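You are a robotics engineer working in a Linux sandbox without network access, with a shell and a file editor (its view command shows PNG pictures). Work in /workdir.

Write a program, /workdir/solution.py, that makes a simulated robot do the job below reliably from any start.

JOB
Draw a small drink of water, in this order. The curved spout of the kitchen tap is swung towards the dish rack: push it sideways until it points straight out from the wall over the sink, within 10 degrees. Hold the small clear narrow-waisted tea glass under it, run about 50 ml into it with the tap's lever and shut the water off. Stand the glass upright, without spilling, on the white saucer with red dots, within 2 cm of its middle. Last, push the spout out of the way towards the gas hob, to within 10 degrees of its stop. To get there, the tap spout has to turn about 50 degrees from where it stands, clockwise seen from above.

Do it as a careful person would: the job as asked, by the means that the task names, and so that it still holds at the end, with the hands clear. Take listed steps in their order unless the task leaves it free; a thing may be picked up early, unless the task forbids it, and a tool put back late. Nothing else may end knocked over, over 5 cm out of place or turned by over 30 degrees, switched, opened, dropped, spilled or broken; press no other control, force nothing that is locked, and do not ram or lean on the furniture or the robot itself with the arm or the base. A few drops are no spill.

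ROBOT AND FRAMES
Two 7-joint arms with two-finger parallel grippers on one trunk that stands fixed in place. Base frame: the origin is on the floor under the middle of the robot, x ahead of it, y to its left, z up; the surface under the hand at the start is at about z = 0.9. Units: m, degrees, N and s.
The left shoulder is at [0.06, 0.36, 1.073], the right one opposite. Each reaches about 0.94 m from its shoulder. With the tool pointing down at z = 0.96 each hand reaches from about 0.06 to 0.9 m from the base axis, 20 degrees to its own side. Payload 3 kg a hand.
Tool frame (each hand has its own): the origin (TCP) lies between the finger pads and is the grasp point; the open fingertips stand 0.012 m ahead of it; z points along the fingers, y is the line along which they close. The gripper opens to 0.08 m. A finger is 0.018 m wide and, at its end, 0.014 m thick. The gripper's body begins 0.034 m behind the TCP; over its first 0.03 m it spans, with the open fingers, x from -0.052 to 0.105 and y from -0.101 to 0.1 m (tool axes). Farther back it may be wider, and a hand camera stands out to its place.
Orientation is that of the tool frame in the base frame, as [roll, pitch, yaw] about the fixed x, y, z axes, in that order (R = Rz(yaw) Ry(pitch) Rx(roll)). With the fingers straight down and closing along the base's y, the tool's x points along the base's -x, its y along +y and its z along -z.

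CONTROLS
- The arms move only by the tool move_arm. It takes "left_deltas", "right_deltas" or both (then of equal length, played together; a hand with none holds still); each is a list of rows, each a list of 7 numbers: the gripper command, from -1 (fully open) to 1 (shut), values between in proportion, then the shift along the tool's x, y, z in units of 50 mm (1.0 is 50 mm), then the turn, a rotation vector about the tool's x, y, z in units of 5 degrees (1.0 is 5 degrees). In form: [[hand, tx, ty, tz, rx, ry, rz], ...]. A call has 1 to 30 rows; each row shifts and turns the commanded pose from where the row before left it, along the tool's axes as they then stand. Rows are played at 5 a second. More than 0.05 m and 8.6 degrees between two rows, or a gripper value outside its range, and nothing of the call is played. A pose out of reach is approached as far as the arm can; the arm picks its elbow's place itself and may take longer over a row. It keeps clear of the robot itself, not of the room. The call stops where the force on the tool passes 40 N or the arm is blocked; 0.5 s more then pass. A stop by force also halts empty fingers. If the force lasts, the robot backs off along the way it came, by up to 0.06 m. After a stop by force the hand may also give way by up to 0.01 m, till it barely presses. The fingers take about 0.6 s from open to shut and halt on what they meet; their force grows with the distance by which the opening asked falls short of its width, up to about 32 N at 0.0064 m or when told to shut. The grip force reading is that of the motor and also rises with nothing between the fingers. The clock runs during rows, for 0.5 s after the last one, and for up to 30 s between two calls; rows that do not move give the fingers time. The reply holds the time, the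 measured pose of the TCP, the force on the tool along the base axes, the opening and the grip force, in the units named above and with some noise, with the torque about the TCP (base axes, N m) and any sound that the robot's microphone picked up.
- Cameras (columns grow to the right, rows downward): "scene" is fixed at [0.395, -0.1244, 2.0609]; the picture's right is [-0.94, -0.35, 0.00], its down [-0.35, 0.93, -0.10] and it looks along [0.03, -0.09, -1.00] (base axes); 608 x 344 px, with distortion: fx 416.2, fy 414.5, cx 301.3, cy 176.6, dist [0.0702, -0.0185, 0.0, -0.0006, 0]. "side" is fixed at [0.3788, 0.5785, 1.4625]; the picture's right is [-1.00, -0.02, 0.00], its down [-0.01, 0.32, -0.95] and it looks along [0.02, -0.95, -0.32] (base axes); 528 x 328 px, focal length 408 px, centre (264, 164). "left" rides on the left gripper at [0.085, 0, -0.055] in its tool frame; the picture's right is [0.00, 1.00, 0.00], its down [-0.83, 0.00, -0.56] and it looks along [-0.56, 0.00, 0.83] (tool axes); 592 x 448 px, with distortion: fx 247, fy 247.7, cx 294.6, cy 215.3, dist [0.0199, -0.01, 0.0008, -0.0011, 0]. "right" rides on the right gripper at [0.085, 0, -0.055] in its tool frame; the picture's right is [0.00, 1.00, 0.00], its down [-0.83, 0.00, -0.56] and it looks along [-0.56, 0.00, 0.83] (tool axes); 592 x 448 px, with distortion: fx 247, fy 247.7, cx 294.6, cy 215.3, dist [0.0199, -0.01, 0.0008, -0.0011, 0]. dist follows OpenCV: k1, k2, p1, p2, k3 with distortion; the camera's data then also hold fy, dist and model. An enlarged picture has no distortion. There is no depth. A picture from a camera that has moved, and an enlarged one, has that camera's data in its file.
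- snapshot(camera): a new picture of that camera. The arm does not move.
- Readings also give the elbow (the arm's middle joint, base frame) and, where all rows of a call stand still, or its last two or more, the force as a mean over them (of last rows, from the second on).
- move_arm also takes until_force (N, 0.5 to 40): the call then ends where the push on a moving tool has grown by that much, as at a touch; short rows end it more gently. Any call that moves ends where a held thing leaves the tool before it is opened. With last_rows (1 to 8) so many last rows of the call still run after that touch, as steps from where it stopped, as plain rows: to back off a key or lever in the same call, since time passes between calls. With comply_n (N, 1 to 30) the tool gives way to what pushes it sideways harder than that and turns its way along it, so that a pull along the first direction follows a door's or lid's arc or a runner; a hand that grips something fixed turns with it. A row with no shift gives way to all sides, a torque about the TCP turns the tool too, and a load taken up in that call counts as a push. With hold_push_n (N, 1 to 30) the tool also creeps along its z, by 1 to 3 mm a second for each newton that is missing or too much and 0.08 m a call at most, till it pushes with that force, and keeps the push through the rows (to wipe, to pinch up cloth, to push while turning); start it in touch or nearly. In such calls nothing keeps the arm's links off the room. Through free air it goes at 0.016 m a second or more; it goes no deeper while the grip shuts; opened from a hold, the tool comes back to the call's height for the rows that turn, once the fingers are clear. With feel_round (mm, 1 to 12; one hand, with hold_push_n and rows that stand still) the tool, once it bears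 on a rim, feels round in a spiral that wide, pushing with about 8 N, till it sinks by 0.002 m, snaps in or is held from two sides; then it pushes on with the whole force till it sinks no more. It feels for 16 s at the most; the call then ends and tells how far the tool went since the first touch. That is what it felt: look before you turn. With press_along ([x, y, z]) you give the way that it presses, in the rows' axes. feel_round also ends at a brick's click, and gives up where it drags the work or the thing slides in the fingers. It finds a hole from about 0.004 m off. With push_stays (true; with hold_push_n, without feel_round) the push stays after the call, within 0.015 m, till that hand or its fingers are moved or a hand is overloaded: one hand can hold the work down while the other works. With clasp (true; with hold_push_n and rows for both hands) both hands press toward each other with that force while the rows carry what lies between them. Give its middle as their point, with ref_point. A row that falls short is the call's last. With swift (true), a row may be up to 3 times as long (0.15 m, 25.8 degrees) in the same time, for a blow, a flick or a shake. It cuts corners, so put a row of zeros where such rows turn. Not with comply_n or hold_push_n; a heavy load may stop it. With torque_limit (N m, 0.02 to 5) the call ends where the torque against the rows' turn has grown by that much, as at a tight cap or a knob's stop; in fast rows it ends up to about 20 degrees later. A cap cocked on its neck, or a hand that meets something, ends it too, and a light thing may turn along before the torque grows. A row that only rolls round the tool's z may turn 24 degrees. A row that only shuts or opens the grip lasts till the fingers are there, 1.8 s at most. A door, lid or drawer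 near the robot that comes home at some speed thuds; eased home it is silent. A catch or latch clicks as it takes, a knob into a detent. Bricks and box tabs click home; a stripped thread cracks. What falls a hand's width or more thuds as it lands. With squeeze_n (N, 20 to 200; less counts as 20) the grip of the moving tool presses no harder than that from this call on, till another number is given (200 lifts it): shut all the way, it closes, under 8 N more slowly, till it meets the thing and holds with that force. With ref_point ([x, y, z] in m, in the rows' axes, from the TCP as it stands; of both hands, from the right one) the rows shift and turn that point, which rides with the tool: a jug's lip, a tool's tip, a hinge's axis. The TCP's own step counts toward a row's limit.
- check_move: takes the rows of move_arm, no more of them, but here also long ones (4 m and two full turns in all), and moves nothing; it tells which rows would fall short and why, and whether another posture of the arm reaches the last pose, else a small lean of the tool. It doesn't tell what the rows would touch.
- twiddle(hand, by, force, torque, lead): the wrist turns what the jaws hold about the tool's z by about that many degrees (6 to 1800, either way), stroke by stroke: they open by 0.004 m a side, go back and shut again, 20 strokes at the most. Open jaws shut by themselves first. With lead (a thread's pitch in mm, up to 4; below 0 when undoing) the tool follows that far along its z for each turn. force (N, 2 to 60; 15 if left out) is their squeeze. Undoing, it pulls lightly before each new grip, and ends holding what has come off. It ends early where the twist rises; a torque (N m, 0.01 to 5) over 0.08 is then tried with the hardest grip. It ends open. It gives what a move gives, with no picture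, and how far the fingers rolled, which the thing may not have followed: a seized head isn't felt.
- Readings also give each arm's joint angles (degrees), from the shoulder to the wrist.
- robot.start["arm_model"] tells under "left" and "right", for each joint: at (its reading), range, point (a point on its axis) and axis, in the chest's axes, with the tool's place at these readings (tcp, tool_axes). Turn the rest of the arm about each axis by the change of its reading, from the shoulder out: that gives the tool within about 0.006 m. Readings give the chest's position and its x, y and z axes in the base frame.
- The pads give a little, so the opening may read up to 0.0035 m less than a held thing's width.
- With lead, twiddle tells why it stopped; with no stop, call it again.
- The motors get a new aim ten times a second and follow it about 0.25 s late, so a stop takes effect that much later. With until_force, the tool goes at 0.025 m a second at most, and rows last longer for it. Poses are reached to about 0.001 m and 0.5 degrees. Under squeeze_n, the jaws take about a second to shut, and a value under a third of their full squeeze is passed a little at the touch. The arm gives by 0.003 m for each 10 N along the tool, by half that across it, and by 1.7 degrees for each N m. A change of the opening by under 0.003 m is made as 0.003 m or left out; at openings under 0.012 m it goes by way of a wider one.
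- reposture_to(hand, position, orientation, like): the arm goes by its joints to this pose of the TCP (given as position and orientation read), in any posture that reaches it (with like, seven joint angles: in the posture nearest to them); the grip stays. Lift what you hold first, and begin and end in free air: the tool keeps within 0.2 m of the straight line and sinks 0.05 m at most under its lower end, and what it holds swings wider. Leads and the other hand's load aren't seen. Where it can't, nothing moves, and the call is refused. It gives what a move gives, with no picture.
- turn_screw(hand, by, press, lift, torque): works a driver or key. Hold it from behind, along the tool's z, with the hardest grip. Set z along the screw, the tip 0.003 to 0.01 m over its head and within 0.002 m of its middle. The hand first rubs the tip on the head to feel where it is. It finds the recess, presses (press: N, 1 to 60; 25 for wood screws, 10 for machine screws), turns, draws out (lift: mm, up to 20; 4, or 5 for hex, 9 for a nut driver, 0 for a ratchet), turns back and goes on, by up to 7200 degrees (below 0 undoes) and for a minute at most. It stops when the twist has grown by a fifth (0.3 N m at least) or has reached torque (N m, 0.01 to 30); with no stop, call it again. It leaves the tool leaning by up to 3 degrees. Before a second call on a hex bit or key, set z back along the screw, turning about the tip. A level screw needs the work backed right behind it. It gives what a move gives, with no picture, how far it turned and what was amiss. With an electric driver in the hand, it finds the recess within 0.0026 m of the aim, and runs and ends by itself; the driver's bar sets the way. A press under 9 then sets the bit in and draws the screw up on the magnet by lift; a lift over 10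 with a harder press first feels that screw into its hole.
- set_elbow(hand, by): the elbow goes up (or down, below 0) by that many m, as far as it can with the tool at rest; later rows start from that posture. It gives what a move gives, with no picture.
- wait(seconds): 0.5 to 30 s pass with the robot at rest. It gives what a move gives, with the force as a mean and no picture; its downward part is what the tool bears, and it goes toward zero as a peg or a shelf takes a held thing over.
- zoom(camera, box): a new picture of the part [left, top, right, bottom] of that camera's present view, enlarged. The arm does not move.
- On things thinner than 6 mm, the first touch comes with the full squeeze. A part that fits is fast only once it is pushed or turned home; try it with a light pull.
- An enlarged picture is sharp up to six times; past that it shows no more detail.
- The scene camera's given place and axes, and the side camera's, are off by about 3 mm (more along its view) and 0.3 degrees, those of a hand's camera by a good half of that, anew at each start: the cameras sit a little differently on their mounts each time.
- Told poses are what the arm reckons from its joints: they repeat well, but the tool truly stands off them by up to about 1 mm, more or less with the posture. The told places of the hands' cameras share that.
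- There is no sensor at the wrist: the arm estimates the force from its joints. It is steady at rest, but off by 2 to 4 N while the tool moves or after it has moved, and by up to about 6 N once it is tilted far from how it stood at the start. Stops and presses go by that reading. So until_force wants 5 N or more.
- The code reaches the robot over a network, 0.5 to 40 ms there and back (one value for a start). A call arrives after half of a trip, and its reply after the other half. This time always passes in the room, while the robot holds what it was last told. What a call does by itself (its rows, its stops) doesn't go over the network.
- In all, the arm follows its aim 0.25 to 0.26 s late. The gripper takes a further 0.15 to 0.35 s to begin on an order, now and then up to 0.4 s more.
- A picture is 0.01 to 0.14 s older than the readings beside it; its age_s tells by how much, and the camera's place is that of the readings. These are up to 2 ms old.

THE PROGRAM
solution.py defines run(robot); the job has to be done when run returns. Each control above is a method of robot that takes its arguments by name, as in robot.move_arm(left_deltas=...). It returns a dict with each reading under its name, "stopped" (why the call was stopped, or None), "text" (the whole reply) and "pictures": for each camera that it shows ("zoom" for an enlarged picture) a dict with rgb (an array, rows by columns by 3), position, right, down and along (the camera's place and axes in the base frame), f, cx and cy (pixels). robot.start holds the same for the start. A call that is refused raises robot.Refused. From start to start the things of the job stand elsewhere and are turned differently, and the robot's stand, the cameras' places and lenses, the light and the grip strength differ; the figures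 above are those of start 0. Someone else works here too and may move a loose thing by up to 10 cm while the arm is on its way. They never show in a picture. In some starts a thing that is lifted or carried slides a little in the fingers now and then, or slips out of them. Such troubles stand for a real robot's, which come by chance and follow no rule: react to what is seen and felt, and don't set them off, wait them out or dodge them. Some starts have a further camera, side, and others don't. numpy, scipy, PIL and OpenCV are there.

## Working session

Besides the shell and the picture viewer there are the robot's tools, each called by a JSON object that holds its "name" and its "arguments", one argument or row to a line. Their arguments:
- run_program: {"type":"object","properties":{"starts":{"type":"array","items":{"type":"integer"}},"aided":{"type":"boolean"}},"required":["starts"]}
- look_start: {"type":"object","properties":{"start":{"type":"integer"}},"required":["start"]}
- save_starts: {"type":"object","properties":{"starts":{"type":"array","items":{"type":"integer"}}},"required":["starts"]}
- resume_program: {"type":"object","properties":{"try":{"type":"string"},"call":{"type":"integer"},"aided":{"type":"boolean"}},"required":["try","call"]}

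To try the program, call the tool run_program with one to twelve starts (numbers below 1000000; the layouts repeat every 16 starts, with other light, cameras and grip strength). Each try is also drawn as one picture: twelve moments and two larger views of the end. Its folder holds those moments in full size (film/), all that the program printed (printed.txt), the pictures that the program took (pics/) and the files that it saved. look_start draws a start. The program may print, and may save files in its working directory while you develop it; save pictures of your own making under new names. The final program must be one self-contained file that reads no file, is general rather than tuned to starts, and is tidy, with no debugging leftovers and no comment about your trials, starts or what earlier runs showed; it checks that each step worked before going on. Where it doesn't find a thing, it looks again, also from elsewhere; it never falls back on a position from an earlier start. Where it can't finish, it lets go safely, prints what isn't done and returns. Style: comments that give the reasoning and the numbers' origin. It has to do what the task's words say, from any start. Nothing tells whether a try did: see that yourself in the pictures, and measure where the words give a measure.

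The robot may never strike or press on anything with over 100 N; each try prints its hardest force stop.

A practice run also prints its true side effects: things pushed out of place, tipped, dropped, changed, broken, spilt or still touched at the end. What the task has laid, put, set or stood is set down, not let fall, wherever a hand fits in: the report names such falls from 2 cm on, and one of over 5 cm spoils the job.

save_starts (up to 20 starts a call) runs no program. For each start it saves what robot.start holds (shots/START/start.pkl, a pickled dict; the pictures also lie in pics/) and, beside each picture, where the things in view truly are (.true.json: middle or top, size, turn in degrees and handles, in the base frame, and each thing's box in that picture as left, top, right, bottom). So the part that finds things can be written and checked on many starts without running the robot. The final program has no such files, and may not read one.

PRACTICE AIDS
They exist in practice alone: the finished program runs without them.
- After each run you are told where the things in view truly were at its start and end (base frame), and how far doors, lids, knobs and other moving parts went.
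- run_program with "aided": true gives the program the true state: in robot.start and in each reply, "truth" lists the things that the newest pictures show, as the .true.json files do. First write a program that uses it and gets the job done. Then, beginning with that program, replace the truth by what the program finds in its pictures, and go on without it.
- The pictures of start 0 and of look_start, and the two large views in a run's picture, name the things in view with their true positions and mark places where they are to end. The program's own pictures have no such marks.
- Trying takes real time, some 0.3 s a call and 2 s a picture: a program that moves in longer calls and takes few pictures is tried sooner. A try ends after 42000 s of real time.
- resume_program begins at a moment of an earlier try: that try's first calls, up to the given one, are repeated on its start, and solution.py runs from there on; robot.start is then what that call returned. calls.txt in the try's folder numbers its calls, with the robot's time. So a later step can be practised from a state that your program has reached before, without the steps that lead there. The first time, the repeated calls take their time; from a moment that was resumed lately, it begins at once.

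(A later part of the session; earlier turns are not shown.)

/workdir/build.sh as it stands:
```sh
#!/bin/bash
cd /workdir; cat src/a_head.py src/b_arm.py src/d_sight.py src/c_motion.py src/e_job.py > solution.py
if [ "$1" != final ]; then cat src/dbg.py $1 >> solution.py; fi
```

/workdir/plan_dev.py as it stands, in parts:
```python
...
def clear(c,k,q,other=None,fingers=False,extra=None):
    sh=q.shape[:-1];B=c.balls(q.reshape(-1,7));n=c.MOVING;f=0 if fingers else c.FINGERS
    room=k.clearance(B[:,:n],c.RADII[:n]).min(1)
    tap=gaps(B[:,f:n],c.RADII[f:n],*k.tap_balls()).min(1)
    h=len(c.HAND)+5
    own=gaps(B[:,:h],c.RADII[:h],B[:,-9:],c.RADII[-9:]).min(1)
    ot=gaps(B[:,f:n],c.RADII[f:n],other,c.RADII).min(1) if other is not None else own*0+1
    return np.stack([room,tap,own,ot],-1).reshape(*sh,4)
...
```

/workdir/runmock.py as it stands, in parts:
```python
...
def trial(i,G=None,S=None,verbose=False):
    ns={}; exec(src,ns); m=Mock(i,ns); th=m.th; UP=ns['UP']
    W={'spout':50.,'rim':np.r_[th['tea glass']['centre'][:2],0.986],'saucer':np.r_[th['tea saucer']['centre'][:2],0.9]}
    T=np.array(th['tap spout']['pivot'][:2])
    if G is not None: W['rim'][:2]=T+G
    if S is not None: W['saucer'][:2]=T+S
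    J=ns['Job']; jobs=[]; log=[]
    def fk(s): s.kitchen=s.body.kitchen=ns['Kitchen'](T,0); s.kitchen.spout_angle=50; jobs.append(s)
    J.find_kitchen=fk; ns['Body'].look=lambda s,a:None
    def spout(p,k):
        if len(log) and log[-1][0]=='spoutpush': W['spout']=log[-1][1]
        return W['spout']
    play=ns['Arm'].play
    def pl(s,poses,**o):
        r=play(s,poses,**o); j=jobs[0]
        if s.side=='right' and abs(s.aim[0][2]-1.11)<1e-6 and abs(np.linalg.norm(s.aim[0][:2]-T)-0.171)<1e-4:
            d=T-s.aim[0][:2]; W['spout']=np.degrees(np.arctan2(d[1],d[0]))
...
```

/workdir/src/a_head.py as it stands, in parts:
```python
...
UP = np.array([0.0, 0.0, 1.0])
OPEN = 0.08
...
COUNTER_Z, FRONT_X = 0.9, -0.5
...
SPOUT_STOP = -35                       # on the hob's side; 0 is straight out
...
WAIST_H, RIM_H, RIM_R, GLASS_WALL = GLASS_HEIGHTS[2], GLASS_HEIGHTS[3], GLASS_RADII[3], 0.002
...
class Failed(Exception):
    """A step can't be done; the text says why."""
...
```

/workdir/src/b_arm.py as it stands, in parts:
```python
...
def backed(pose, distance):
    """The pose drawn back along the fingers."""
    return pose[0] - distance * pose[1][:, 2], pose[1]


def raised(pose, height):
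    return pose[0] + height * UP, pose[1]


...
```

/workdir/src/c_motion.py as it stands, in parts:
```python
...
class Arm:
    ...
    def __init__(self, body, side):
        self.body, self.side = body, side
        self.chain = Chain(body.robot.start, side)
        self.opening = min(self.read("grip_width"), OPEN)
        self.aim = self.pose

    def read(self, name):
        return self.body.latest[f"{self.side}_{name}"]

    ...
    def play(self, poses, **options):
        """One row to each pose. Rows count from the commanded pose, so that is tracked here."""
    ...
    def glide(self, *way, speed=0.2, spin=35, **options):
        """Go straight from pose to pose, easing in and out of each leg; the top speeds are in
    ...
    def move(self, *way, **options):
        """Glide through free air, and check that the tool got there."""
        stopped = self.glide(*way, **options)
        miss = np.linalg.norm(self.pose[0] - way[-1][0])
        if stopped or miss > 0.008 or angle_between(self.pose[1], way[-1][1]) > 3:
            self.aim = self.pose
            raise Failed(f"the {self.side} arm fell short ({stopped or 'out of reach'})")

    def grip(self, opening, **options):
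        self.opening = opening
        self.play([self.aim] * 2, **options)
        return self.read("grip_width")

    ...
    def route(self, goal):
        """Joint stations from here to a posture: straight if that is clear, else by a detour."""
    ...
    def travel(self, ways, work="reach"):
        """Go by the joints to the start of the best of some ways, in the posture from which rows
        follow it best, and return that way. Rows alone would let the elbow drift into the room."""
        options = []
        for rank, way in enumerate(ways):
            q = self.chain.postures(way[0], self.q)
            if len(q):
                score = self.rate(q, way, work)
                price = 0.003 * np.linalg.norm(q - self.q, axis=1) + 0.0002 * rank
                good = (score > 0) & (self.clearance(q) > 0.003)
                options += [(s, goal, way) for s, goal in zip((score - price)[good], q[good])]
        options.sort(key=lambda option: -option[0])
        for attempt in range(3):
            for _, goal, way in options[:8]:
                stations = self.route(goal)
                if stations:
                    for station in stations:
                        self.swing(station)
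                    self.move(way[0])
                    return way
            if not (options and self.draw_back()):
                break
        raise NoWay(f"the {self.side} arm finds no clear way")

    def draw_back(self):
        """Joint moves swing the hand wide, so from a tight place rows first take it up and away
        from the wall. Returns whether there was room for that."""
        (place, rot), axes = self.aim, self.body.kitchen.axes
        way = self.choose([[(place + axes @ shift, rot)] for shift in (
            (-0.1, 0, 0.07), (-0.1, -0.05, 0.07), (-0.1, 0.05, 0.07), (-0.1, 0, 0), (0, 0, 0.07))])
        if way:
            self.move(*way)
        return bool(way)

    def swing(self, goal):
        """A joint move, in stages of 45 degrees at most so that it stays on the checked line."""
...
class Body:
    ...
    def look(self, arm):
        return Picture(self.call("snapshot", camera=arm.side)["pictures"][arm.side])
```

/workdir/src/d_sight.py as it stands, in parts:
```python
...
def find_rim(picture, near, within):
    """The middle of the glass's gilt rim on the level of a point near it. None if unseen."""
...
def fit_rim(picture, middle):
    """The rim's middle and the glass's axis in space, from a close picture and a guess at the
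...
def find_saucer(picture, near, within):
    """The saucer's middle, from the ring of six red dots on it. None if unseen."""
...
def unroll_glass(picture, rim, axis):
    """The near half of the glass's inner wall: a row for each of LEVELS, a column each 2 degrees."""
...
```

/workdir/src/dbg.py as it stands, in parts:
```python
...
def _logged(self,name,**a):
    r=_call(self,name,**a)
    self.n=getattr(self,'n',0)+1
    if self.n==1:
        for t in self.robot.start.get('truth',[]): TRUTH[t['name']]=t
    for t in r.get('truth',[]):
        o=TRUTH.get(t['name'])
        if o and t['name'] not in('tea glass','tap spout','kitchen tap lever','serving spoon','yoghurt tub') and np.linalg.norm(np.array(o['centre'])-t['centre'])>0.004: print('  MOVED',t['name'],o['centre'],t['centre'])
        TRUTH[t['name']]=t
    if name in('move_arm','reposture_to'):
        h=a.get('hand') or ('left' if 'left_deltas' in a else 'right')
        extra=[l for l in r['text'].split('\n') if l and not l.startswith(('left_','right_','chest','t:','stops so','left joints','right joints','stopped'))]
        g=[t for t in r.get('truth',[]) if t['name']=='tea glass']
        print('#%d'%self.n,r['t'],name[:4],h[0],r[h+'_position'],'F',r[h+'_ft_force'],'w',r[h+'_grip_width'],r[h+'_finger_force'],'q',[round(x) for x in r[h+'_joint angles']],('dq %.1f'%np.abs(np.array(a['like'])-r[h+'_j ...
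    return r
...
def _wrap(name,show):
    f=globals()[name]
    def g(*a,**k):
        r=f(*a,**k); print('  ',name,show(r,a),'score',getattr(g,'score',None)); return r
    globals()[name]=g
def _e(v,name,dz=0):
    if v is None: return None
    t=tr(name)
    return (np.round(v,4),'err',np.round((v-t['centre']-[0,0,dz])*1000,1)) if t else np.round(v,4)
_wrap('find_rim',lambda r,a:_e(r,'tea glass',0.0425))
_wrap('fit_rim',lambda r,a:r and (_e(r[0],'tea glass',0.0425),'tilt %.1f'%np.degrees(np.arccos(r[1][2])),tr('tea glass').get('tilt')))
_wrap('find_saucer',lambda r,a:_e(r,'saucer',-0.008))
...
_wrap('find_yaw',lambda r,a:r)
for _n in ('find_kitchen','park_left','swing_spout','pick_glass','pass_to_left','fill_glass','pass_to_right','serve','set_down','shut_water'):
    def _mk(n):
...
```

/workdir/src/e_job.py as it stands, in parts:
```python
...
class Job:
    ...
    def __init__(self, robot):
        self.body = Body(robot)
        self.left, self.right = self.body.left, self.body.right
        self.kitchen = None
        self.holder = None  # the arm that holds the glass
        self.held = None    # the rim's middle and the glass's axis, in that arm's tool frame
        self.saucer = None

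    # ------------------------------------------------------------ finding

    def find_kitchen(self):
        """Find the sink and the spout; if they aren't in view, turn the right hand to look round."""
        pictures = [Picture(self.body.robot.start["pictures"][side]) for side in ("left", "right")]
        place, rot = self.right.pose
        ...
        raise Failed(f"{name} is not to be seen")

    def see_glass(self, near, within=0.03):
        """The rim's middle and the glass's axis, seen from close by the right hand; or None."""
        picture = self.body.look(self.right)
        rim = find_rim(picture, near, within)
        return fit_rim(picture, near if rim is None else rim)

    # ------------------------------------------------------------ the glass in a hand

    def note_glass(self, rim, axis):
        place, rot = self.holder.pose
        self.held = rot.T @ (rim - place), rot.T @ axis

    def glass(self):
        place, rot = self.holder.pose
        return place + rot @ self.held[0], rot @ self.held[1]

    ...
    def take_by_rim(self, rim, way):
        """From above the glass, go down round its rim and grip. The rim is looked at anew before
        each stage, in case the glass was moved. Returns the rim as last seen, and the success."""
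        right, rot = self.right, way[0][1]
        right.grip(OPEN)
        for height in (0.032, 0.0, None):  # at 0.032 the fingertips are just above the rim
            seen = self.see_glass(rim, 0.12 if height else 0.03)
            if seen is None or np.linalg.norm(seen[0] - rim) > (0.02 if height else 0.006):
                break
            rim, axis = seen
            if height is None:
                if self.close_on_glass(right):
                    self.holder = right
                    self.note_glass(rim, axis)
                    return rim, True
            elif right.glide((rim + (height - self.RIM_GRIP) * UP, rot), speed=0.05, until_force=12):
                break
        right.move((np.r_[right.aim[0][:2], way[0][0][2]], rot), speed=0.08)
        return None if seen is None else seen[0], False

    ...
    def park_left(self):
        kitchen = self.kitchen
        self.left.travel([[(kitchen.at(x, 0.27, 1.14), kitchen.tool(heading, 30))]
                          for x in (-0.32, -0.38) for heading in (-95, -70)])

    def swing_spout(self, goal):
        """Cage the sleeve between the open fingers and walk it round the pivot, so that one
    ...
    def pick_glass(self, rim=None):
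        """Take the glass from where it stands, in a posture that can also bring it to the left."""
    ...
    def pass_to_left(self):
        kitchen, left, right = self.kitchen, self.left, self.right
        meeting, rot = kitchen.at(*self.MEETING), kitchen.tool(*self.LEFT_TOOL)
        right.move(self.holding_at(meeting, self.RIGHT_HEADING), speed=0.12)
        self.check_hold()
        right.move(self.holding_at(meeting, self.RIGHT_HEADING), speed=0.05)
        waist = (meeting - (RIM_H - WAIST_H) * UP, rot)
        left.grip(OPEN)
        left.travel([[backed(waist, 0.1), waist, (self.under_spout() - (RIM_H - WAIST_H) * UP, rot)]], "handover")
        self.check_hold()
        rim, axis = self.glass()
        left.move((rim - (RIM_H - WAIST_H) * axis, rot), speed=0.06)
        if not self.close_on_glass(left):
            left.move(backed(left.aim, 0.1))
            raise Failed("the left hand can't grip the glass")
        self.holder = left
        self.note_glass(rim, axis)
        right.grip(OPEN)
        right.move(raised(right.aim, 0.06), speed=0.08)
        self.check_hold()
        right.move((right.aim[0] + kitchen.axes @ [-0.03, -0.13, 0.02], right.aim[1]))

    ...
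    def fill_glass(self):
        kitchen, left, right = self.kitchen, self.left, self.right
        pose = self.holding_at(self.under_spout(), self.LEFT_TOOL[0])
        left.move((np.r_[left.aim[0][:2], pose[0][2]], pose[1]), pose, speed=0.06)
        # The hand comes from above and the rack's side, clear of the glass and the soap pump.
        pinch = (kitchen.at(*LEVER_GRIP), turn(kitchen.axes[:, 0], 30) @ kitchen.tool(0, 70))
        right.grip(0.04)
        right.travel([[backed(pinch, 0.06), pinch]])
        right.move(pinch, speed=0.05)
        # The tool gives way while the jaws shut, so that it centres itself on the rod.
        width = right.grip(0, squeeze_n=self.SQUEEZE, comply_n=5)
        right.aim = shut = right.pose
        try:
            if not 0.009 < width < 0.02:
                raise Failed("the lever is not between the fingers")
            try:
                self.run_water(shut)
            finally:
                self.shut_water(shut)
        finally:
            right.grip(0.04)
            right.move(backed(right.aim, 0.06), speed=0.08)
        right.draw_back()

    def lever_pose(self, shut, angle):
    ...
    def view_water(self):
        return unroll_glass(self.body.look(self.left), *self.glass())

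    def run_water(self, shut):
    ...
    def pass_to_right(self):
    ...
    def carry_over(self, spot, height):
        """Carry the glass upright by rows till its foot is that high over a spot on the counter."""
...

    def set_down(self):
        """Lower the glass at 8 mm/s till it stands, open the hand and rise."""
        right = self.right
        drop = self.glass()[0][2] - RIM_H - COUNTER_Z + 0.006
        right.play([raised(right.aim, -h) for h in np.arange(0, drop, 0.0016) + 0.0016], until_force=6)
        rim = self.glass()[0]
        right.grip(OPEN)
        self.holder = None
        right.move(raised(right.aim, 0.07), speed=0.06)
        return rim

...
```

View /workdir/v/m.png

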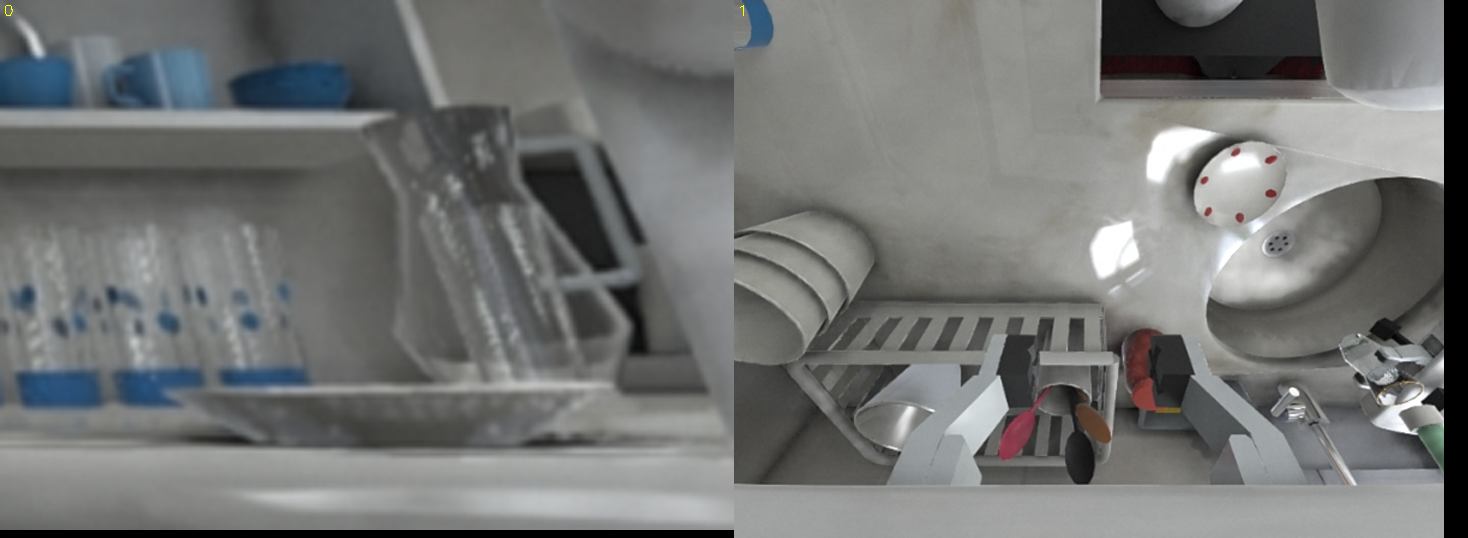

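```bash
cd /workdir && python3 - <<'EOF'
p='src/c_motion.py'; s=open(p).read()
s=s.replace('''                if stations:
                    for station in stations:
                        self.swing(station)
                    self.move(way[0])
''','''                if stations:
                    self.trail = [self.q, *stations]
                    for station in stations:
                        self.swing(station)
                    self.move(way[0])
''')
s=s.replace('''        self.aim = self.pose

    def read(''','''        self.aim = self.pose
        self.trail = []  # the postures of the last travel

    def read(''')
s=s.replace('''    def draw_back(self):''','''    def retrace(self):
        """Go back through the postures of the last travel, as far as the way is still clear."""
        for goal in reversed(self.trail):
            for station in self.route(goal) or []:
                self.swing(station)

    def draw_back(self):''')
open(p,'w').write(s)

p='src/e_job.py'; s=open(p).read()
s=s.replace("        right.draw_back()\n","        right.retrace()\n")
s=s.replace('''        self.saucer = None

''','''        self.saucer = None
        self.filled = False
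        # The cameras sit a few millimetres off their told places; the rim shows by how much.
        self.height_error = None       # of the right camera
        self.left_error = np.zeros(3)  # of the left camera against the right one

''',1)
old=s[s.index("    def see_glass("):s.index("    # ------------------------------------------------------------ the glass in a hand")]
s=s.replace(old,'''    def see_glass(self, near, within=0.03, arm=None):
        """The rim's middle and the glass's axis, seen from close by; or None."""
        picture = self.body.look(arm or self.right)
        picture.place -= (self.height_error or 0) * UP
        rim = find_rim(picture, near, within)
        return fit_rim(picture, near if rim is None else rim)

    def see_saucer(self):
        """Look for the saucer round its last place, and note where it is. Returns the success."""
        seen = find_saucer(self.body.look(self.right), self.saucer, 0.15)
        if seen is not None:
            self.saucer = seen
        return seen is not None

''')
s=s.replace('''            rim, axis = seen
            if height is None:
''','''            rim, axis = seen
            if height == 0 and self.height_error is None:
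                # This is the first close look, and the glass still stands on the counter.
                self.height_error = np.clip(rim[2] - COUNTER_Z - RIM_H, -0.008, 0.008)
                rim = rim - self.height_error * UP
            if height is None:
''')
s=s.replace('''        left.move((rim - (RIM_H - WAIST_H) * axis, rot), speed=0.06)
''','''        waist = (rim - (RIM_H - WAIST_H) * axis, rot)
        left.move(backed(waist, 0.04), speed=0.08)  # any closer, the hand hides the rim from its camera
        seen = self.see_glass(rim, arm=left)
        if seen is not None and np.linalg.norm(seen[0] - rim) < 0.015:
            self.left_error = seen[0] + self.height_error * UP - rim
        left.move(waist, speed=0.05)
''')
s=s.replace('''        return unroll_glass(self.body.look(self.left), *self.glass())
''','''        rim, axis = self.glass()
        return unroll_glass(self.body.look(self.left), rim + self.left_error, axis)
''')
old=s[s.index("    def set_down(self):"):]
s=s.replace(old,'''    def touch_down(self):
        """Lower the glass till it stands: the last 15 mm at 8 mm/s, so that the stop is gentle."""
        arm = self.holder
        height = self.glass()[0][2] - RIM_H - COUNTER_Z
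        arm.glide(raised(arm.aim, 0.02 - height), speed=0.04, until_force=8)
        height = self.glass()[0][2] - RIM_H - COUNTER_Z
        arm.play([raised(arm.aim, -h) for h in np.arange(0.0016, height + 0.008, 0.0016)], until_force=6)

    def release(self):
        """Open the hand round the standing glass and draw it away; returns the rim's place."""
        arm, rim = self.holder, self.glass()[0]
        arm.grip(OPEN)
        self.holder = None
        arm.move(raised(arm.aim, 0.06) if arm is self.right else backed(arm.aim, 0.07), speed=0.06)
        return rim

    def hover_over_saucer(self):
        """Bring the glass over the saucer, which may have been moved since it was last seen."""
        for shift in ((0, 0), (-0.04, -0.08), (-0.08, 0.02), (0.05, -0.07), (0, 0.08)):
            try:
                self.carry_over(self.saucer + self.kitchen.axes[:, :2] @ shift, 0.05)
            except NoWay:
                continue
            if self.see_saucer():
                break
        else:
            raise Failed("the saucer is not to be seen")
        for attempt in range(3):
            if self.off_saucer(self.glass()[0]) < 0.002:
                return
            self.carry_over(self.saucer, 0.04)
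            self.see_saucer()

    def off_saucer(self, rim):
        return np.linalg.norm((rim - self.saucer)[:2])

    def serve(self):
        """Stand the glass on the saucer. 12 mm off the middle leave room for the eye's error."""
        for attempt in range(5):
            self.hover_over_saucer()
            self.touch_down()
            if not self.see_saucer() and attempt == 0 or self.off_saucer(self.glass()[0]) > 0.01:
                self.right.move(raised(self.right.aim, 0.045), speed=0.05)
                continue
            seen = self.see_glass(self.release(), 0.06)
            if seen is None or seen[1][2] < np.cos(np.radians(15)):
                raise Failed("the glass doesn't stand upright")
            if self.see_saucer() and self.off_saucer(seen[0]) < 0.012:
                return
            self.pick_glass(seen[0])
        raise Failed("the glass doesn't come to stand in the saucer's middle")

    def clear_spout(self):
        self.park_left()
        self.swing_spout(SPOUT_STOP + 4)


def run(robot):
    job = Job(robot)
    job.find_kitchen()
    job.park_left()
    job.swing_spout(0)
    job.pick_glass()
    job.pass_to_left()
    job.fill_glass()
    job.pass_to_right()
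    job.serve()
    job.clear_spout()
''')
open(p,'w').write(s)
p='src/dbg.py'; s=open(p).read()
s=s.replace("'yoghurt tub')","'yoghurt tub','blue patterned glass')").replace("'set_down'","'touch_down','release','hover_over_saucer','clear_spout'")
s=s.replace("_wrap('find_rim',lambda r,a:_e(r,'tea glass',0.0425))\n","")
open(p,'w').write(s)
p='runmock.py'; s=open(p).read()
s=s.replace("ns['Body'].look=lambda s,a:None","ns['Body'].look=lambda s,a:type('P',(),{'place':np.zeros(3)})()")
open(p,'w').write(s)
EOF
./build.sh;  OMP_NUM_THREADS=1 python3 runmock.py 0 1; cat exp2.py | head -60
```

```text
0 None None ok  cpu 6.3 t 127 calls 77 l0:25 r3:33 r0:34 r1:32 l0:13 r0:25 r1:34 r9:10 l0:24 r4:34
1 None None ok  cpu 5.9 t 138 calls 83 l0:24 r3:33 r2:35 r13:13 l0:13 r0:25 r1:35 r2:28 l0:24 r4:33
def run(robot):
    import time
    b=Bot(robot); b.g={'left':1,'right':1}
    p,R=b.pose('right'); hinge=np.array([0.688,-0.166,0.96])
    def at(a):
        Q=Rot.from_euler('y',a,degrees=True).as_matrix(); return hinge+Q@(p-hinge),Q@R
    cur=(p,R)
    def to(a):
        nonlocal cur
        q,Q=at(a); row=[1,*(cur[1].T@(q-cur[0])/0.05),*(np.degrees(Rot.from_matrix(cur[1].T@Q).as_rotvec())/5)]
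        cur=(q,Q)
        r=b.call('move_arm',right_deltas=[[float(x) for x in row]]); 
        print('a',a,r['t'],r['right_ft_force'],'L',r['left_ft_force'],(b.truth('lever') or {}).get('now'))
    b.call('snapshot',camera='left');to(4.5); time.sleep(9.0);b.call('snapshot',camera='left'); time.sleep(0.3); b.call('snapshot',camera='left'); to(-1)
    time.sleep(2);b.call('snapshot',camera='left'); b.call('zoom',camera='left',box=[150,200,450,427])
    pl,RL=b.pose('left')
    b.go('left',[(pl+[-0.06,0.05,0],None),(pl+[-0.06,0.05,0.25],None),(pl+[-0.02,0.24,0.25],None),(pl+[0.0,0.36,0.25],tool(-60,10)),([0.6,0.55,1.35],tool(10,10)),([0.3,0.95,1.35],tool(60,10)),([0.0,1.0,1.3],tool(90,10))],step=0.015)
    q7=b.last['left_joint angles'][6]; print(q7)
    s=-1 if q7>0 else 1
    b.call('move_arm',left_deltas=[[1,0,0,0,0,0,s*1.0]]*28)
    r=b.call('wait',seconds=3); print(r['left_joint angles'])
    b.call('snapshot',camera='scene');b.call('snapshot',camera='left')
```

{"name": "run_program", "arguments": {
  "starts": [0,1,2],
  "aided": true
}}

```text
start 0: the program ran to its end; ended at 173 s after 130 calls; force stops 0; side effects: none; picture: runs/017_start0/film.png
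truly, at the start (base frame, m): tap spout middle [0.638, -0.173, 1.117], turned to 50.0 degrees (shut -35.0, open 50.0); tea glass middle [0.407, -0.568, 0.943], turned 173.0 degrees; tea saucer middle [0.288, -0.326, 0.908], turned -161.0 degrees; glass wall cupboard door middle [0.478, -0.321, 1.754], turned to 0.0 degrees (shut 0.0, open 92.0); serving spoon middle [0.53, -0.521, 1.005], turned 119.0 degrees; silk posy in foam middle [0.69, 0.16, 1.026], turned -90.0 degrees; lace pot middle [0.69, 0.158, 0.963], turned -90.0 degrees
truly, at the end (base frame, m): tap spout middle [0.616, -0.053, 1.117], turned to -29.4 degrees (shut -35.0, open 50.0); tea glass middle [0.292, -0.327, 0.948], turned -38.0 degrees; tea saucer middle [0.288, -0.326, 0.908], turned -161.0 degrees; blue dish cloth middle [0.324, 0.217, 0.916], its own corners [[0.237, 0.247, 0.901], [0.285, 0.147, 0.902], [0.404, 0.129, 0.901], [0.364, 0.329, 0.924]], 51% lying open; kitchen tap lever middle [0.644, -0.17, 0.968], turned to 0.0 degrees (shut 0.0, open 48.0); silk posy in foam middle [0.69, 0.16, 1.026], turned -90.0 degrees; lace pot middle [0.69, 0.158, 0.963], turned -90.0 degrees; soap pump middle [0.7, -0.255, 1.06], slid to -0.0 (shut 0.0, open 0.014); washing-up liquid dispenser middle [0.715, -0.255, 0.968], turned -90.0 degrees; sink caddy middle [0.715, -0.3, 0.927], turned -90.0 degrees; jar of pepper paste middle [0.58, -0.4, 0.95], turned -94.0 degrees
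truly, parts that move: tap spout turns from -35 (shut) to 50 (open) degrees: 50 at the start, -29.4 to 50 on the way, -29.4 at the end; glass wall cupboard door turns from 0 (shut) to 92 (open) degrees: 0 at the start, 0 to 0 on the way, 0 at the end; back left hob knob turns from 0 (shut) to 160 (open) degrees: 0 at the start, 0 to 0 on the way, 0 at the end; front left hob knob turns from 0 (shut) to 160 (open) degrees: 0 at the start, 0 to 0 on the way, 0 at the end; front right hob knob turns from 0 (shut) to 160 (open) degrees: 0 at the start, 0 to 0 on the way, 0 at the end; back right hob knob turns from 0 (shut) to 160 (open) degrees: 0 at the start, 0 to 0 on the way, 0 at the end; kitchen tap lever turns from 0 (shut) to 48 (open) degrees: -0 at the start, -0 to 4.7 on the way, 0 at the end; soap pump slides from 0 (shut) to 14 (open) mm: -0 at the start, -0 to -0 on the way, -0 at the end
)  
#113 150.5 move r [0.2887, -0.3239, 0.9801] F [-1.3, -1.3, -0.4] w 0.0496 32.2 q [-52, -71, 54, 166, 48, 95, -189]  ([0.292, -0.327, 0.948], 0) stopped in row 13 (right hand): the force on the tool changed by as much as was asked; the commanded pose now lies on the row's line, as far along as the tool got 
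   find_saucer (array([ 0.2906, -0.328 ,  0.9   ]), 'err', array([ 2.6, -2. , -0. ])) score 5
== release
#115 151.9 move r [0.2887, -0.3239, 0.9801] F [-1.0, -1.2, -0.3] w 0.0796 0.0 q [-52, -71, 54, 166, 48, 95, -189]  ([0.292, -0.327, 0.948], 0)  
#116 154.1 move r [0.2892, -0.324, 1.04] F [-2.2, 0.5, -0.9] w 0.0796 0.0 q [-53, -72, 46, 160, 40, 102, -189]  ([0.292, -0.327, 0.948], 0)  
   fit_rim ((array([ 0.2882, -0.3268,  0.991 ]), 'err', array([-3.8,  0.2,  0.5])), 'tilt 1.0', 0) score 0.98
   find_saucer (array([ 0.29  , -0.3272,  0.9   ]), 'err', array([ 2. , -1.2, -0. ])) score 5
== clear_spout
== park_left
#119 156.4 repo l [0.3809, 0.1717, 1.1398] F [-0.2, 0.4, -2.5] w 0.0799 0.0 q [-5, -37, 8, 154, 66, 82, -116] dq 1.6 ([0.292, -0.327, 0.948], 0)  
#120 157.1 move l [0.3823, 0.1708, 1.1399] F [-0.5, 0.4, -0.5] w 0.0799 0.0 q [-4, -36, 7, 153, 65, 82, -116]  ([0.292, -0.327, 0.948], 0)  
== swing_spout
#121 158.5 move r [0.289, -0.3239, 1.04] F [-2.2, -1.0, 0.8] w 0.0496 0.0 q [-53, -72, 46, 160, 40, 102, -189]  ([0.292, -0.327, 0.948], 0)  
#122 160.7 repo r [0.3893, -0.26, 1.0587] F [-3.1, 0.2, -0.9] w 0.0496 0.1 q [-43, -64, 48, 157, 56, 80, -146] dq 4.6 ([0.292, -0.327, 0.948], 0)  
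#123 162.4 repo r [0.4573, -0.186, 1.0998] F [-2.3, -1.2, -0.5] w 0.0496 0.0 q [-43, -65, 54, 152, 78, 67, -108] dq 0.7 ([0.292, -0.327, 0.948], 0)  
#124 164.0 repo r [0.4901, -0.1236, 1.1466] F [-2.1, -0.9, -0.3] w 0.0496 0.0 q [-34, -57, 58, 149, 95, 44, -68] dq 3.2 ([0.292, -0.327, 0.948], 0)  
#125 164.8 move r [0.4903, -0.124, 1.1474] F [-2.8, -0.7, 0.4] w 0.0496 0.0 q [-35, -57, 57, 149, 95, 45, -68]  ([0.292, -0.327, 0.948], 0)  
   find_spout (np.float64(-1.75), 0.1) score None
#127 168.1 move r [0.5293, -0.0979, 1.1102] F [-1.3, -0.3, 0.3] w 0.0496 0.0 q [-44, -50, 69, 142, 103, 39, -74]  ([0.292, -0.327, 0.948], 0)  
#128 171.6 move r [0.554, -0.0108, 1.1093] F [-3.1, 1.3, 0.9] w 0.0496 0.1 q [-53, -68, 84, 129, 77, 28, -10]  ([0.292, -0.327, 0.948], 0)  
#129 173.3 move r [0.4981, -0.0152, 1.153] F [-2.4, 1.3, 1.5] w 0.0496 0.0 q [-42, -71, 75, 135, 70, 35, -5]  ([0.292, -0.327, 0.948], 0)  
   find_spout (np.float64(-31.125), -29.4) score None

start 1: the program ran to its end; ended at 189 s after 142 calls; force stops 0; side effects: none; picture: runs/017_start1/film.png
truly, at the start (base frame, m): tap spout middle [0.638, -0.224, 1.117], turned to 50.0 degrees (shut -35.0, open 50.0); tea glass middle [0.172, -0.565, 0.943], turned 72.0 degrees; tea saucer middle [0.333, -0.628, 0.908], turned -53.0 degrees; glass wall cupboard door middle [0.478, -0.371, 1.754], turned to 0.0 degrees (shut 0.0, open 92.0); serving spoon middle [0.53, -0.571, 1.005], turned 119.0 degrees; corner wall cupboard door middle [0.478, -0.662, 1.754], turned to 0.0 degrees (shut 0.0, open 92.0)
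truly, at the end (base frame, m): tap spout middle [0.616, -0.103, 1.117], turned to -29.4 degrees (shut -35.0, open 50.0); tea glass middle [0.336, -0.625, 0.948], turned 71.0 degrees; tea saucer middle [0.333, -0.628, 0.908], turned -53.0 degrees; blue dish cloth middle [0.324, 0.167, 0.916], its own corners [[0.237, 0.197, 0.901], [0.285, 0.097, 0.902], [0.404, 0.079, 0.901], [0.364, 0.279, 0.924]], 51% lying open; hob spark button middle [0.305, 0.325, 0.964], slid to -0.0 (shut 0.0, open 0.003); kitchen tap lever middle [0.644, -0.221, 0.967], turned to -0.0 degrees (shut 0.0, open 48.0); silk posy in foam middle [0.69, 0.11, 1.026], turned -90.0 degrees; lace pot middle [0.69, 0.108, 0.963], turned -90.0 degrees; soap pump middle [0.7, -0.305, 1.06], slid to -0.0 (shut 0.0, open 0.014); washing-up liquid dispenser middle [0.715, -0.305, 0.968], turned -90.0 degrees; steel soup pot middle [0.405, 0.505, 1.027], turned -90.0 degrees; sink caddy middle [0.715, -0.35, 0.927], turned -90.0 degrees; jar of pepper paste middle [0.58, -0.45, 0.95], turned -94.0 degrees
truly, parts that move: tap spout turns from -35 (shut) to 50 (open) degrees: 50 at the start, -29.4 to 50 on the way, -29.4 at the end; glass wall cupboard door turns from 0 (shut) to 92 (open) degrees: 0 at the start, 0 to 0 on the way, 0 at the end; corner wall cupboard door turns from 0 (shut) to 92 (open) degrees: 0 at the start, 0 to 0 on the way, 0 at the end; front left hob knob turns from 0 (shut) to 160 (open) degrees: 0 at the start, 0 to 0 on the way, 0 at the end; hob spark button slides from 0 (shut) to 3 (open) mm: -0 at the start, -0 to -0 on the way, -0 at the end; back left hob knob turns from 0 (shut) to 160 (open) degrees: 0 at the start, 0 to 0 on the way, 0 at the end; front right hob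 knob turns from 0 (shut) to 160 (open) degrees: 0 at the start, 0 to 0 on the way, 0 at the end; back right hob knob turns from 0 (shut) to 160 (open) degrees: 0 at the start, 0 to 0 on the way, 0 at the end
e tool got 
   find_saucer (array([ 0.3322, -0.627 ,  0.9   ]), 'err', array([-0.8,  1. , -0. ])) score 5
== release
#125 164.4 move r [0.3349, -0.626, 0.9792] F [0.8, -0.8, -2.2] w 0.0796 0.0 q [41, -75, -73, 143, -62, 95, -144]  ([0.336, -0.625, 0.948], 0)  
#126 166.5 move r [0.3343, -0.6261, 1.0386] F [0.3, -1.7, -2.8] w 0.0796 0.1 q [41, -73, -66, 139, -55, 100, -145]  ([0.336, -0.625, 0.948], 0)  
   fit_rim ((array([ 0.3349, -0.6263,  0.9902]), 'err', array([-1.1, -1.3, -0.3])), 'tilt 0.9', 0) score 0.9866666666666667
   find_saucer (array([ 0.3333, -0.6268,  0.9   ]), 'err', array([ 0.3,  1.2, -0. ])) score 4
== clear_spout
== park_left
#129 168.2 repo l [0.4253, 0.0113, 1.0987] F [-0.9, -2.3, -2.5] w 0.0796 0.0 q [-1, -14, 26, 144, 92, 69, -130] dq 1.7 ([0.336, -0.625, 0.948], 0)  
#130 169.5 repo l [0.3819, 0.1201, 1.1399] F [0.0, -2.1, -2.5] w 0.0796 0.0 q [-9, -37, 20, 152, 74, 80, -114] dq 1.8 ([0.336, -0.625, 0.948], 0)  
#131 170.2 move l [0.3805, 0.1207, 1.1395] F [-0.2, -0.9, -3.0] w 0.0796 0.0 q [-9, -38, 19, 153, 74, 81, -115]  ([0.336, -0.625, 0.948], 0)  
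== swing_spout
#132 172.8 move r [0.3343, -0.6259, 1.0387] F [0.7, -0.9, -2.3] w 0.049 0.0 q [41, -73, -66, 139, -55, 100, -145]  ([0.336, -0.625, 0.948], 0)  
#133 175.2 repo r [0.3725, -0.4146, 1.1357] F [-0.4, -1.6, -2.9] w 0.049 0.0 q [35, -65, -42, 151, -22, 76, -122] dq 0.7 ([0.336, -0.625, 0.948], 0)  
#134 176.6 repo r [0.3703, -0.2459, 1.1348] F [0.0, -1.1, -3.7] w 0.049 0.1 q [30, -58, -19, 163, 10, 53, -97] dq 0.6 ([0.336, -0.625, 0.948], 0)  
#135 177.9 repo r [0.439, -0.196, 1.162] F [-2.4, -1.2, -3.2] w 0.049 0.0 q [27, -45, -7, 159, 34, 30, -78] dq 1.3 ([0.336, -0.625, 0.948], 0)  
#136 179.2 repo r [0.4908, -0.1789, 1.1468] F [0.7, -0.6, -0.9] w 0.049 0.0 q [22, -32, 7, 155, 60, 9, -61] dq 0.2 ([0.336, -0.625, 0.948], 0)  
#137 179.9 move r [0.491, -0.1794, 1.1469] F [0.6, -0.6, -0.8] w 0.049 0.1 q [23, -32, 6, 156, 61, 8, -62]  ([0.336, -0.625, 0.948], 0)  
   find_spout (np.float64(-0.25), 1.0) score None
#139 183.1 move r [0.53, -0.1528, 1.1103] F [1.0, -0.9, -0.2] w 0.049 0.0 q [38, -18, -4, 146, 81, 0, -84]  ([0.336, -0.625, 0.948], 0)  
#140 186.9 move r [0.5548, -0.062, 1.1104] F [1.8, -0.5, -0.8] w 0.049 0.1 q [-48, -43, 84, 137, 56, 9, -5]  ([0.336, -0.625, 0.948], 0)  
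#141 188.6 move r [0.4995, -0.0654, 1.1535] F [1.6, 1.2, -1.6] w 0.049 0.1 q [-34, -53, 70, 143, 53, 19, -1]  ([0.336, -0.625, 0.948], 0)  
   find_spout (np.float64(-30.75), -29.4) score None

start 2: the program ran to its end; ended at 176 s after 139 calls; force stops 0; side effects: none; picture: runs/017_start2/film.png
truly, at the start (base frame, m): tap spout middle [0.638, -0.173, 1.117], turned to 50.0 degrees (shut -35.0, open 50.0); tea glass middle [0.343, -0.512, 0.943], turned -81.0 degrees; tea saucer middle [0.353, -0.354, 0.908], turned -112.0 degrees; glass wall cupboard door middle [0.478, -0.321, 1.754], turned to 0.0 degrees (shut 0.0, open 92.0); serving spoon middle [0.53, -0.521, 1.005], turned 119.0 degrees
truly, at the end (base frame, m): tap spout middle [0.617, -0.053, 1.117], turned to -29.6 degrees (shut -35.0, open 50.0); tea glass middle [0.356, -0.354, 0.948], turned -80.0 degrees; tea saucer middle [0.353, -0.354, 0.908], turned -112.0 degrees; blue dish cloth middle [0.324, 0.217, 0.916], its own corners [[0.237, 0.247, 0.901], [0.285, 0.147, 0.902], [0.404, 0.129, 0.901], [0.364, 0.329, 0.924]], 51% lying open; kitchen tap lever middle [0.644, -0.17, 0.967], turned to -0.0 degrees (shut 0.0, open 48.0); silk posy in foam middle [0.69, 0.16, 1.026], turned -90.0 degrees; front right hob knob middle [0.555, 0.375, 0.97], turned to 0.0 degrees (shut 0.0, open 160.0); lace pot middle [0.69, 0.158, 0.963], turned -90.0 degrees; soap pump middle [0.7, -0.255, 1.06], slid to -0.0 (shut 0.0, open 0.014); back right hob knob middle [0.64, 0.375, 0.97], turned to 0.0 degrees (shut 0.0, open 160.0); washing-up liquid dispenser middle [0.715, -0.255, 0.968], turned -90.0 degrees; sink caddy middle [0.715, -0.3, 0.927], turned -90.0 degrees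; jar of pepper paste middle [0.58, -0.4, 0.95], turned -94.0 degrees
truly, parts that move: tap spout turns from -35 (shut) to 50 (open) degrees: 50 at the start, -29.6 to 50 on the way, -29.6 at the end; glass wall cupboard door turns from 0 (shut) to 92 (open) degrees: 0 at the start, 0 to 0 on the way, 0 at the end; front left hob knob turns from 0 (shut) to 160 (open) degrees: 0 at the start, 0 to 0 on the way, 0 at the end; back left hob knob turns from 0 (shut) to 160 (open) degrees: 0 at the start, 0 to 0 on the way, 0 at the end; hob spark button slides from 0 (shut) to 3 (open) mm: -0 at the start, -0 to -0 on the way, -0 at the end; front right hob knob turns from 0 (shut) to 160 (open) degrees: 0 at the start, 0 to 0 on the way, 0 at the end; back right hob knob turns from 0 (shut) to 160 (open) degrees: 0 at the start, 0 to 0 on the way, 0 at the end; kitchen tap lever turns from 0 (shut) to 48 (open) degrees: -0 at the start, -0 to 4.1 on the way, -0 at the end
-0.355, 0.963], 1)  
#122 153.2 move r [0.356, -0.3533, 0.9801] F [3.5, 0.1, 0.2] w 0.049 24.0 q [-71, -67, 61, 158, 58, 94, -172]  ([0.356, -0.355, 0.948], 0) stopped in row 13 (right hand): the force on the tool changed by as much as was asked; the commanded pose now lies on the row's line, as far along as the tool got 
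   find_saucer (array([ 0.3544, -0.3541,  0.9   ]), 'err', array([ 1.4, -0.1, -0. ])) score 5
== release
#124 154.6 move r [0.356, -0.3533, 0.9801] F [3.4, 0.2, 0.3] w 0.0799 0.1 q [-71, -67, 61, 158, 58, 94, -172]  ([0.356, -0.354, 0.948], 0)  
#125 156.7 move r [0.3558, -0.3538, 1.0403] F [1.9, -1.9, -0.3] w 0.0799 0.0 q [-71, -68, 52, 153, 51, 101, -170]  ([0.356, -0.354, 0.948], 0)  
   fit_rim ((array([ 0.3547, -0.3533,  0.9908]), 'err', array([-1.3,  0.7,  0.3])), 'tilt 0.7', 0) score 0.83
   find_saucer (array([ 0.3534, -0.3539,  0.9   ]), 'err', array([ 0.4,  0.1, -0. ])) score 5
== clear_spout
== park_left
#128 158.8 repo l [0.3801, 0.1716, 1.1404] F [1.9, -1.7, 3.7] w 0.0794 0.0 q [-5, -37, 8, 154, 66, 82, -116] dq 1.0 ([0.356, -0.354, 0.948], 0)  
#129 159.5 move l [0.38, 0.1714, 1.1393] F [1.0, -2.0, 3.7] w 0.0794 0.1 q [-5, -37, 8, 154, 66, 82, -116]  ([0.356, -0.354, 0.948], 0)  
== swing_spout
#130 162.0 move r [0.3558, -0.3539, 1.0402] F [2.6, -1.8, -0.7] w 0.049 0.0 q [-71, -68, 52, 153, 51, 101, -170]  ([0.356, -0.354, 0.948], 0)  
#131 164.1 repo r [0.4382, -0.2848, 1.0619] F [2.6, -1.5, -0.2] w 0.049 0.1 q [-54, -59, 52, 152, 62, 77, -135] dq 4.6 ([0.356, -0.354, 0.948], 0)  
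#132 165.5 repo r [0.4839, -0.2013, 1.1036] F [1.2, -1.5, -0.8] w 0.049 0.1 q [-46, -60, 55, 150, 80, 63, -103] dq 1.0 ([0.356, -0.354, 0.948], 0)  
#133 167.0 repo r [0.4898, -0.1269, 1.1471] F [2.9, 0.1, -0.6] w 0.049 0.0 q [-31, -52, 55, 149, 93, 40, -70] dq 3.0 ([0.356, -0.354, 0.948], 0)  
#134 167.7 move r [0.4906, -0.1263, 1.147] F [3.2, -0.3, 0.7] w 0.049 0.2 q [-31, -52, 55, 149, 93, 40, -70]  ([0.356, -0.354, 0.948], 0)  
   find_spout (np.float64(-0.75), 0.3) score None
#136 170.9 move r [0.529, -0.0997, 1.1099] F [-1.4, 0.5, -0.4] w 0.049 0.0 q [-40, -43, 67, 142, 102, 34, -77]  ([0.356, -0.354, 0.948], 0)  
#137 174.5 move r [0.554, -0.0096, 1.1095] F [-0.8, 1.6, -0.8] w 0.049 0.0 q [-53, -63, 85, 129, 73, 26, -8]  ([0.356, -0.354, 0.948], 0)  
#138 176.2 move r [0.499, -0.0146, 1.1526] F [1.0, 0.5, -0.5] w 0.049 0.1 q [-41, -68, 75, 135, 66, 33, -3]  ([0.356, -0.354, 0.948], 0)  
   find_spout (np.float64(-30.875), -29.6) score None
```

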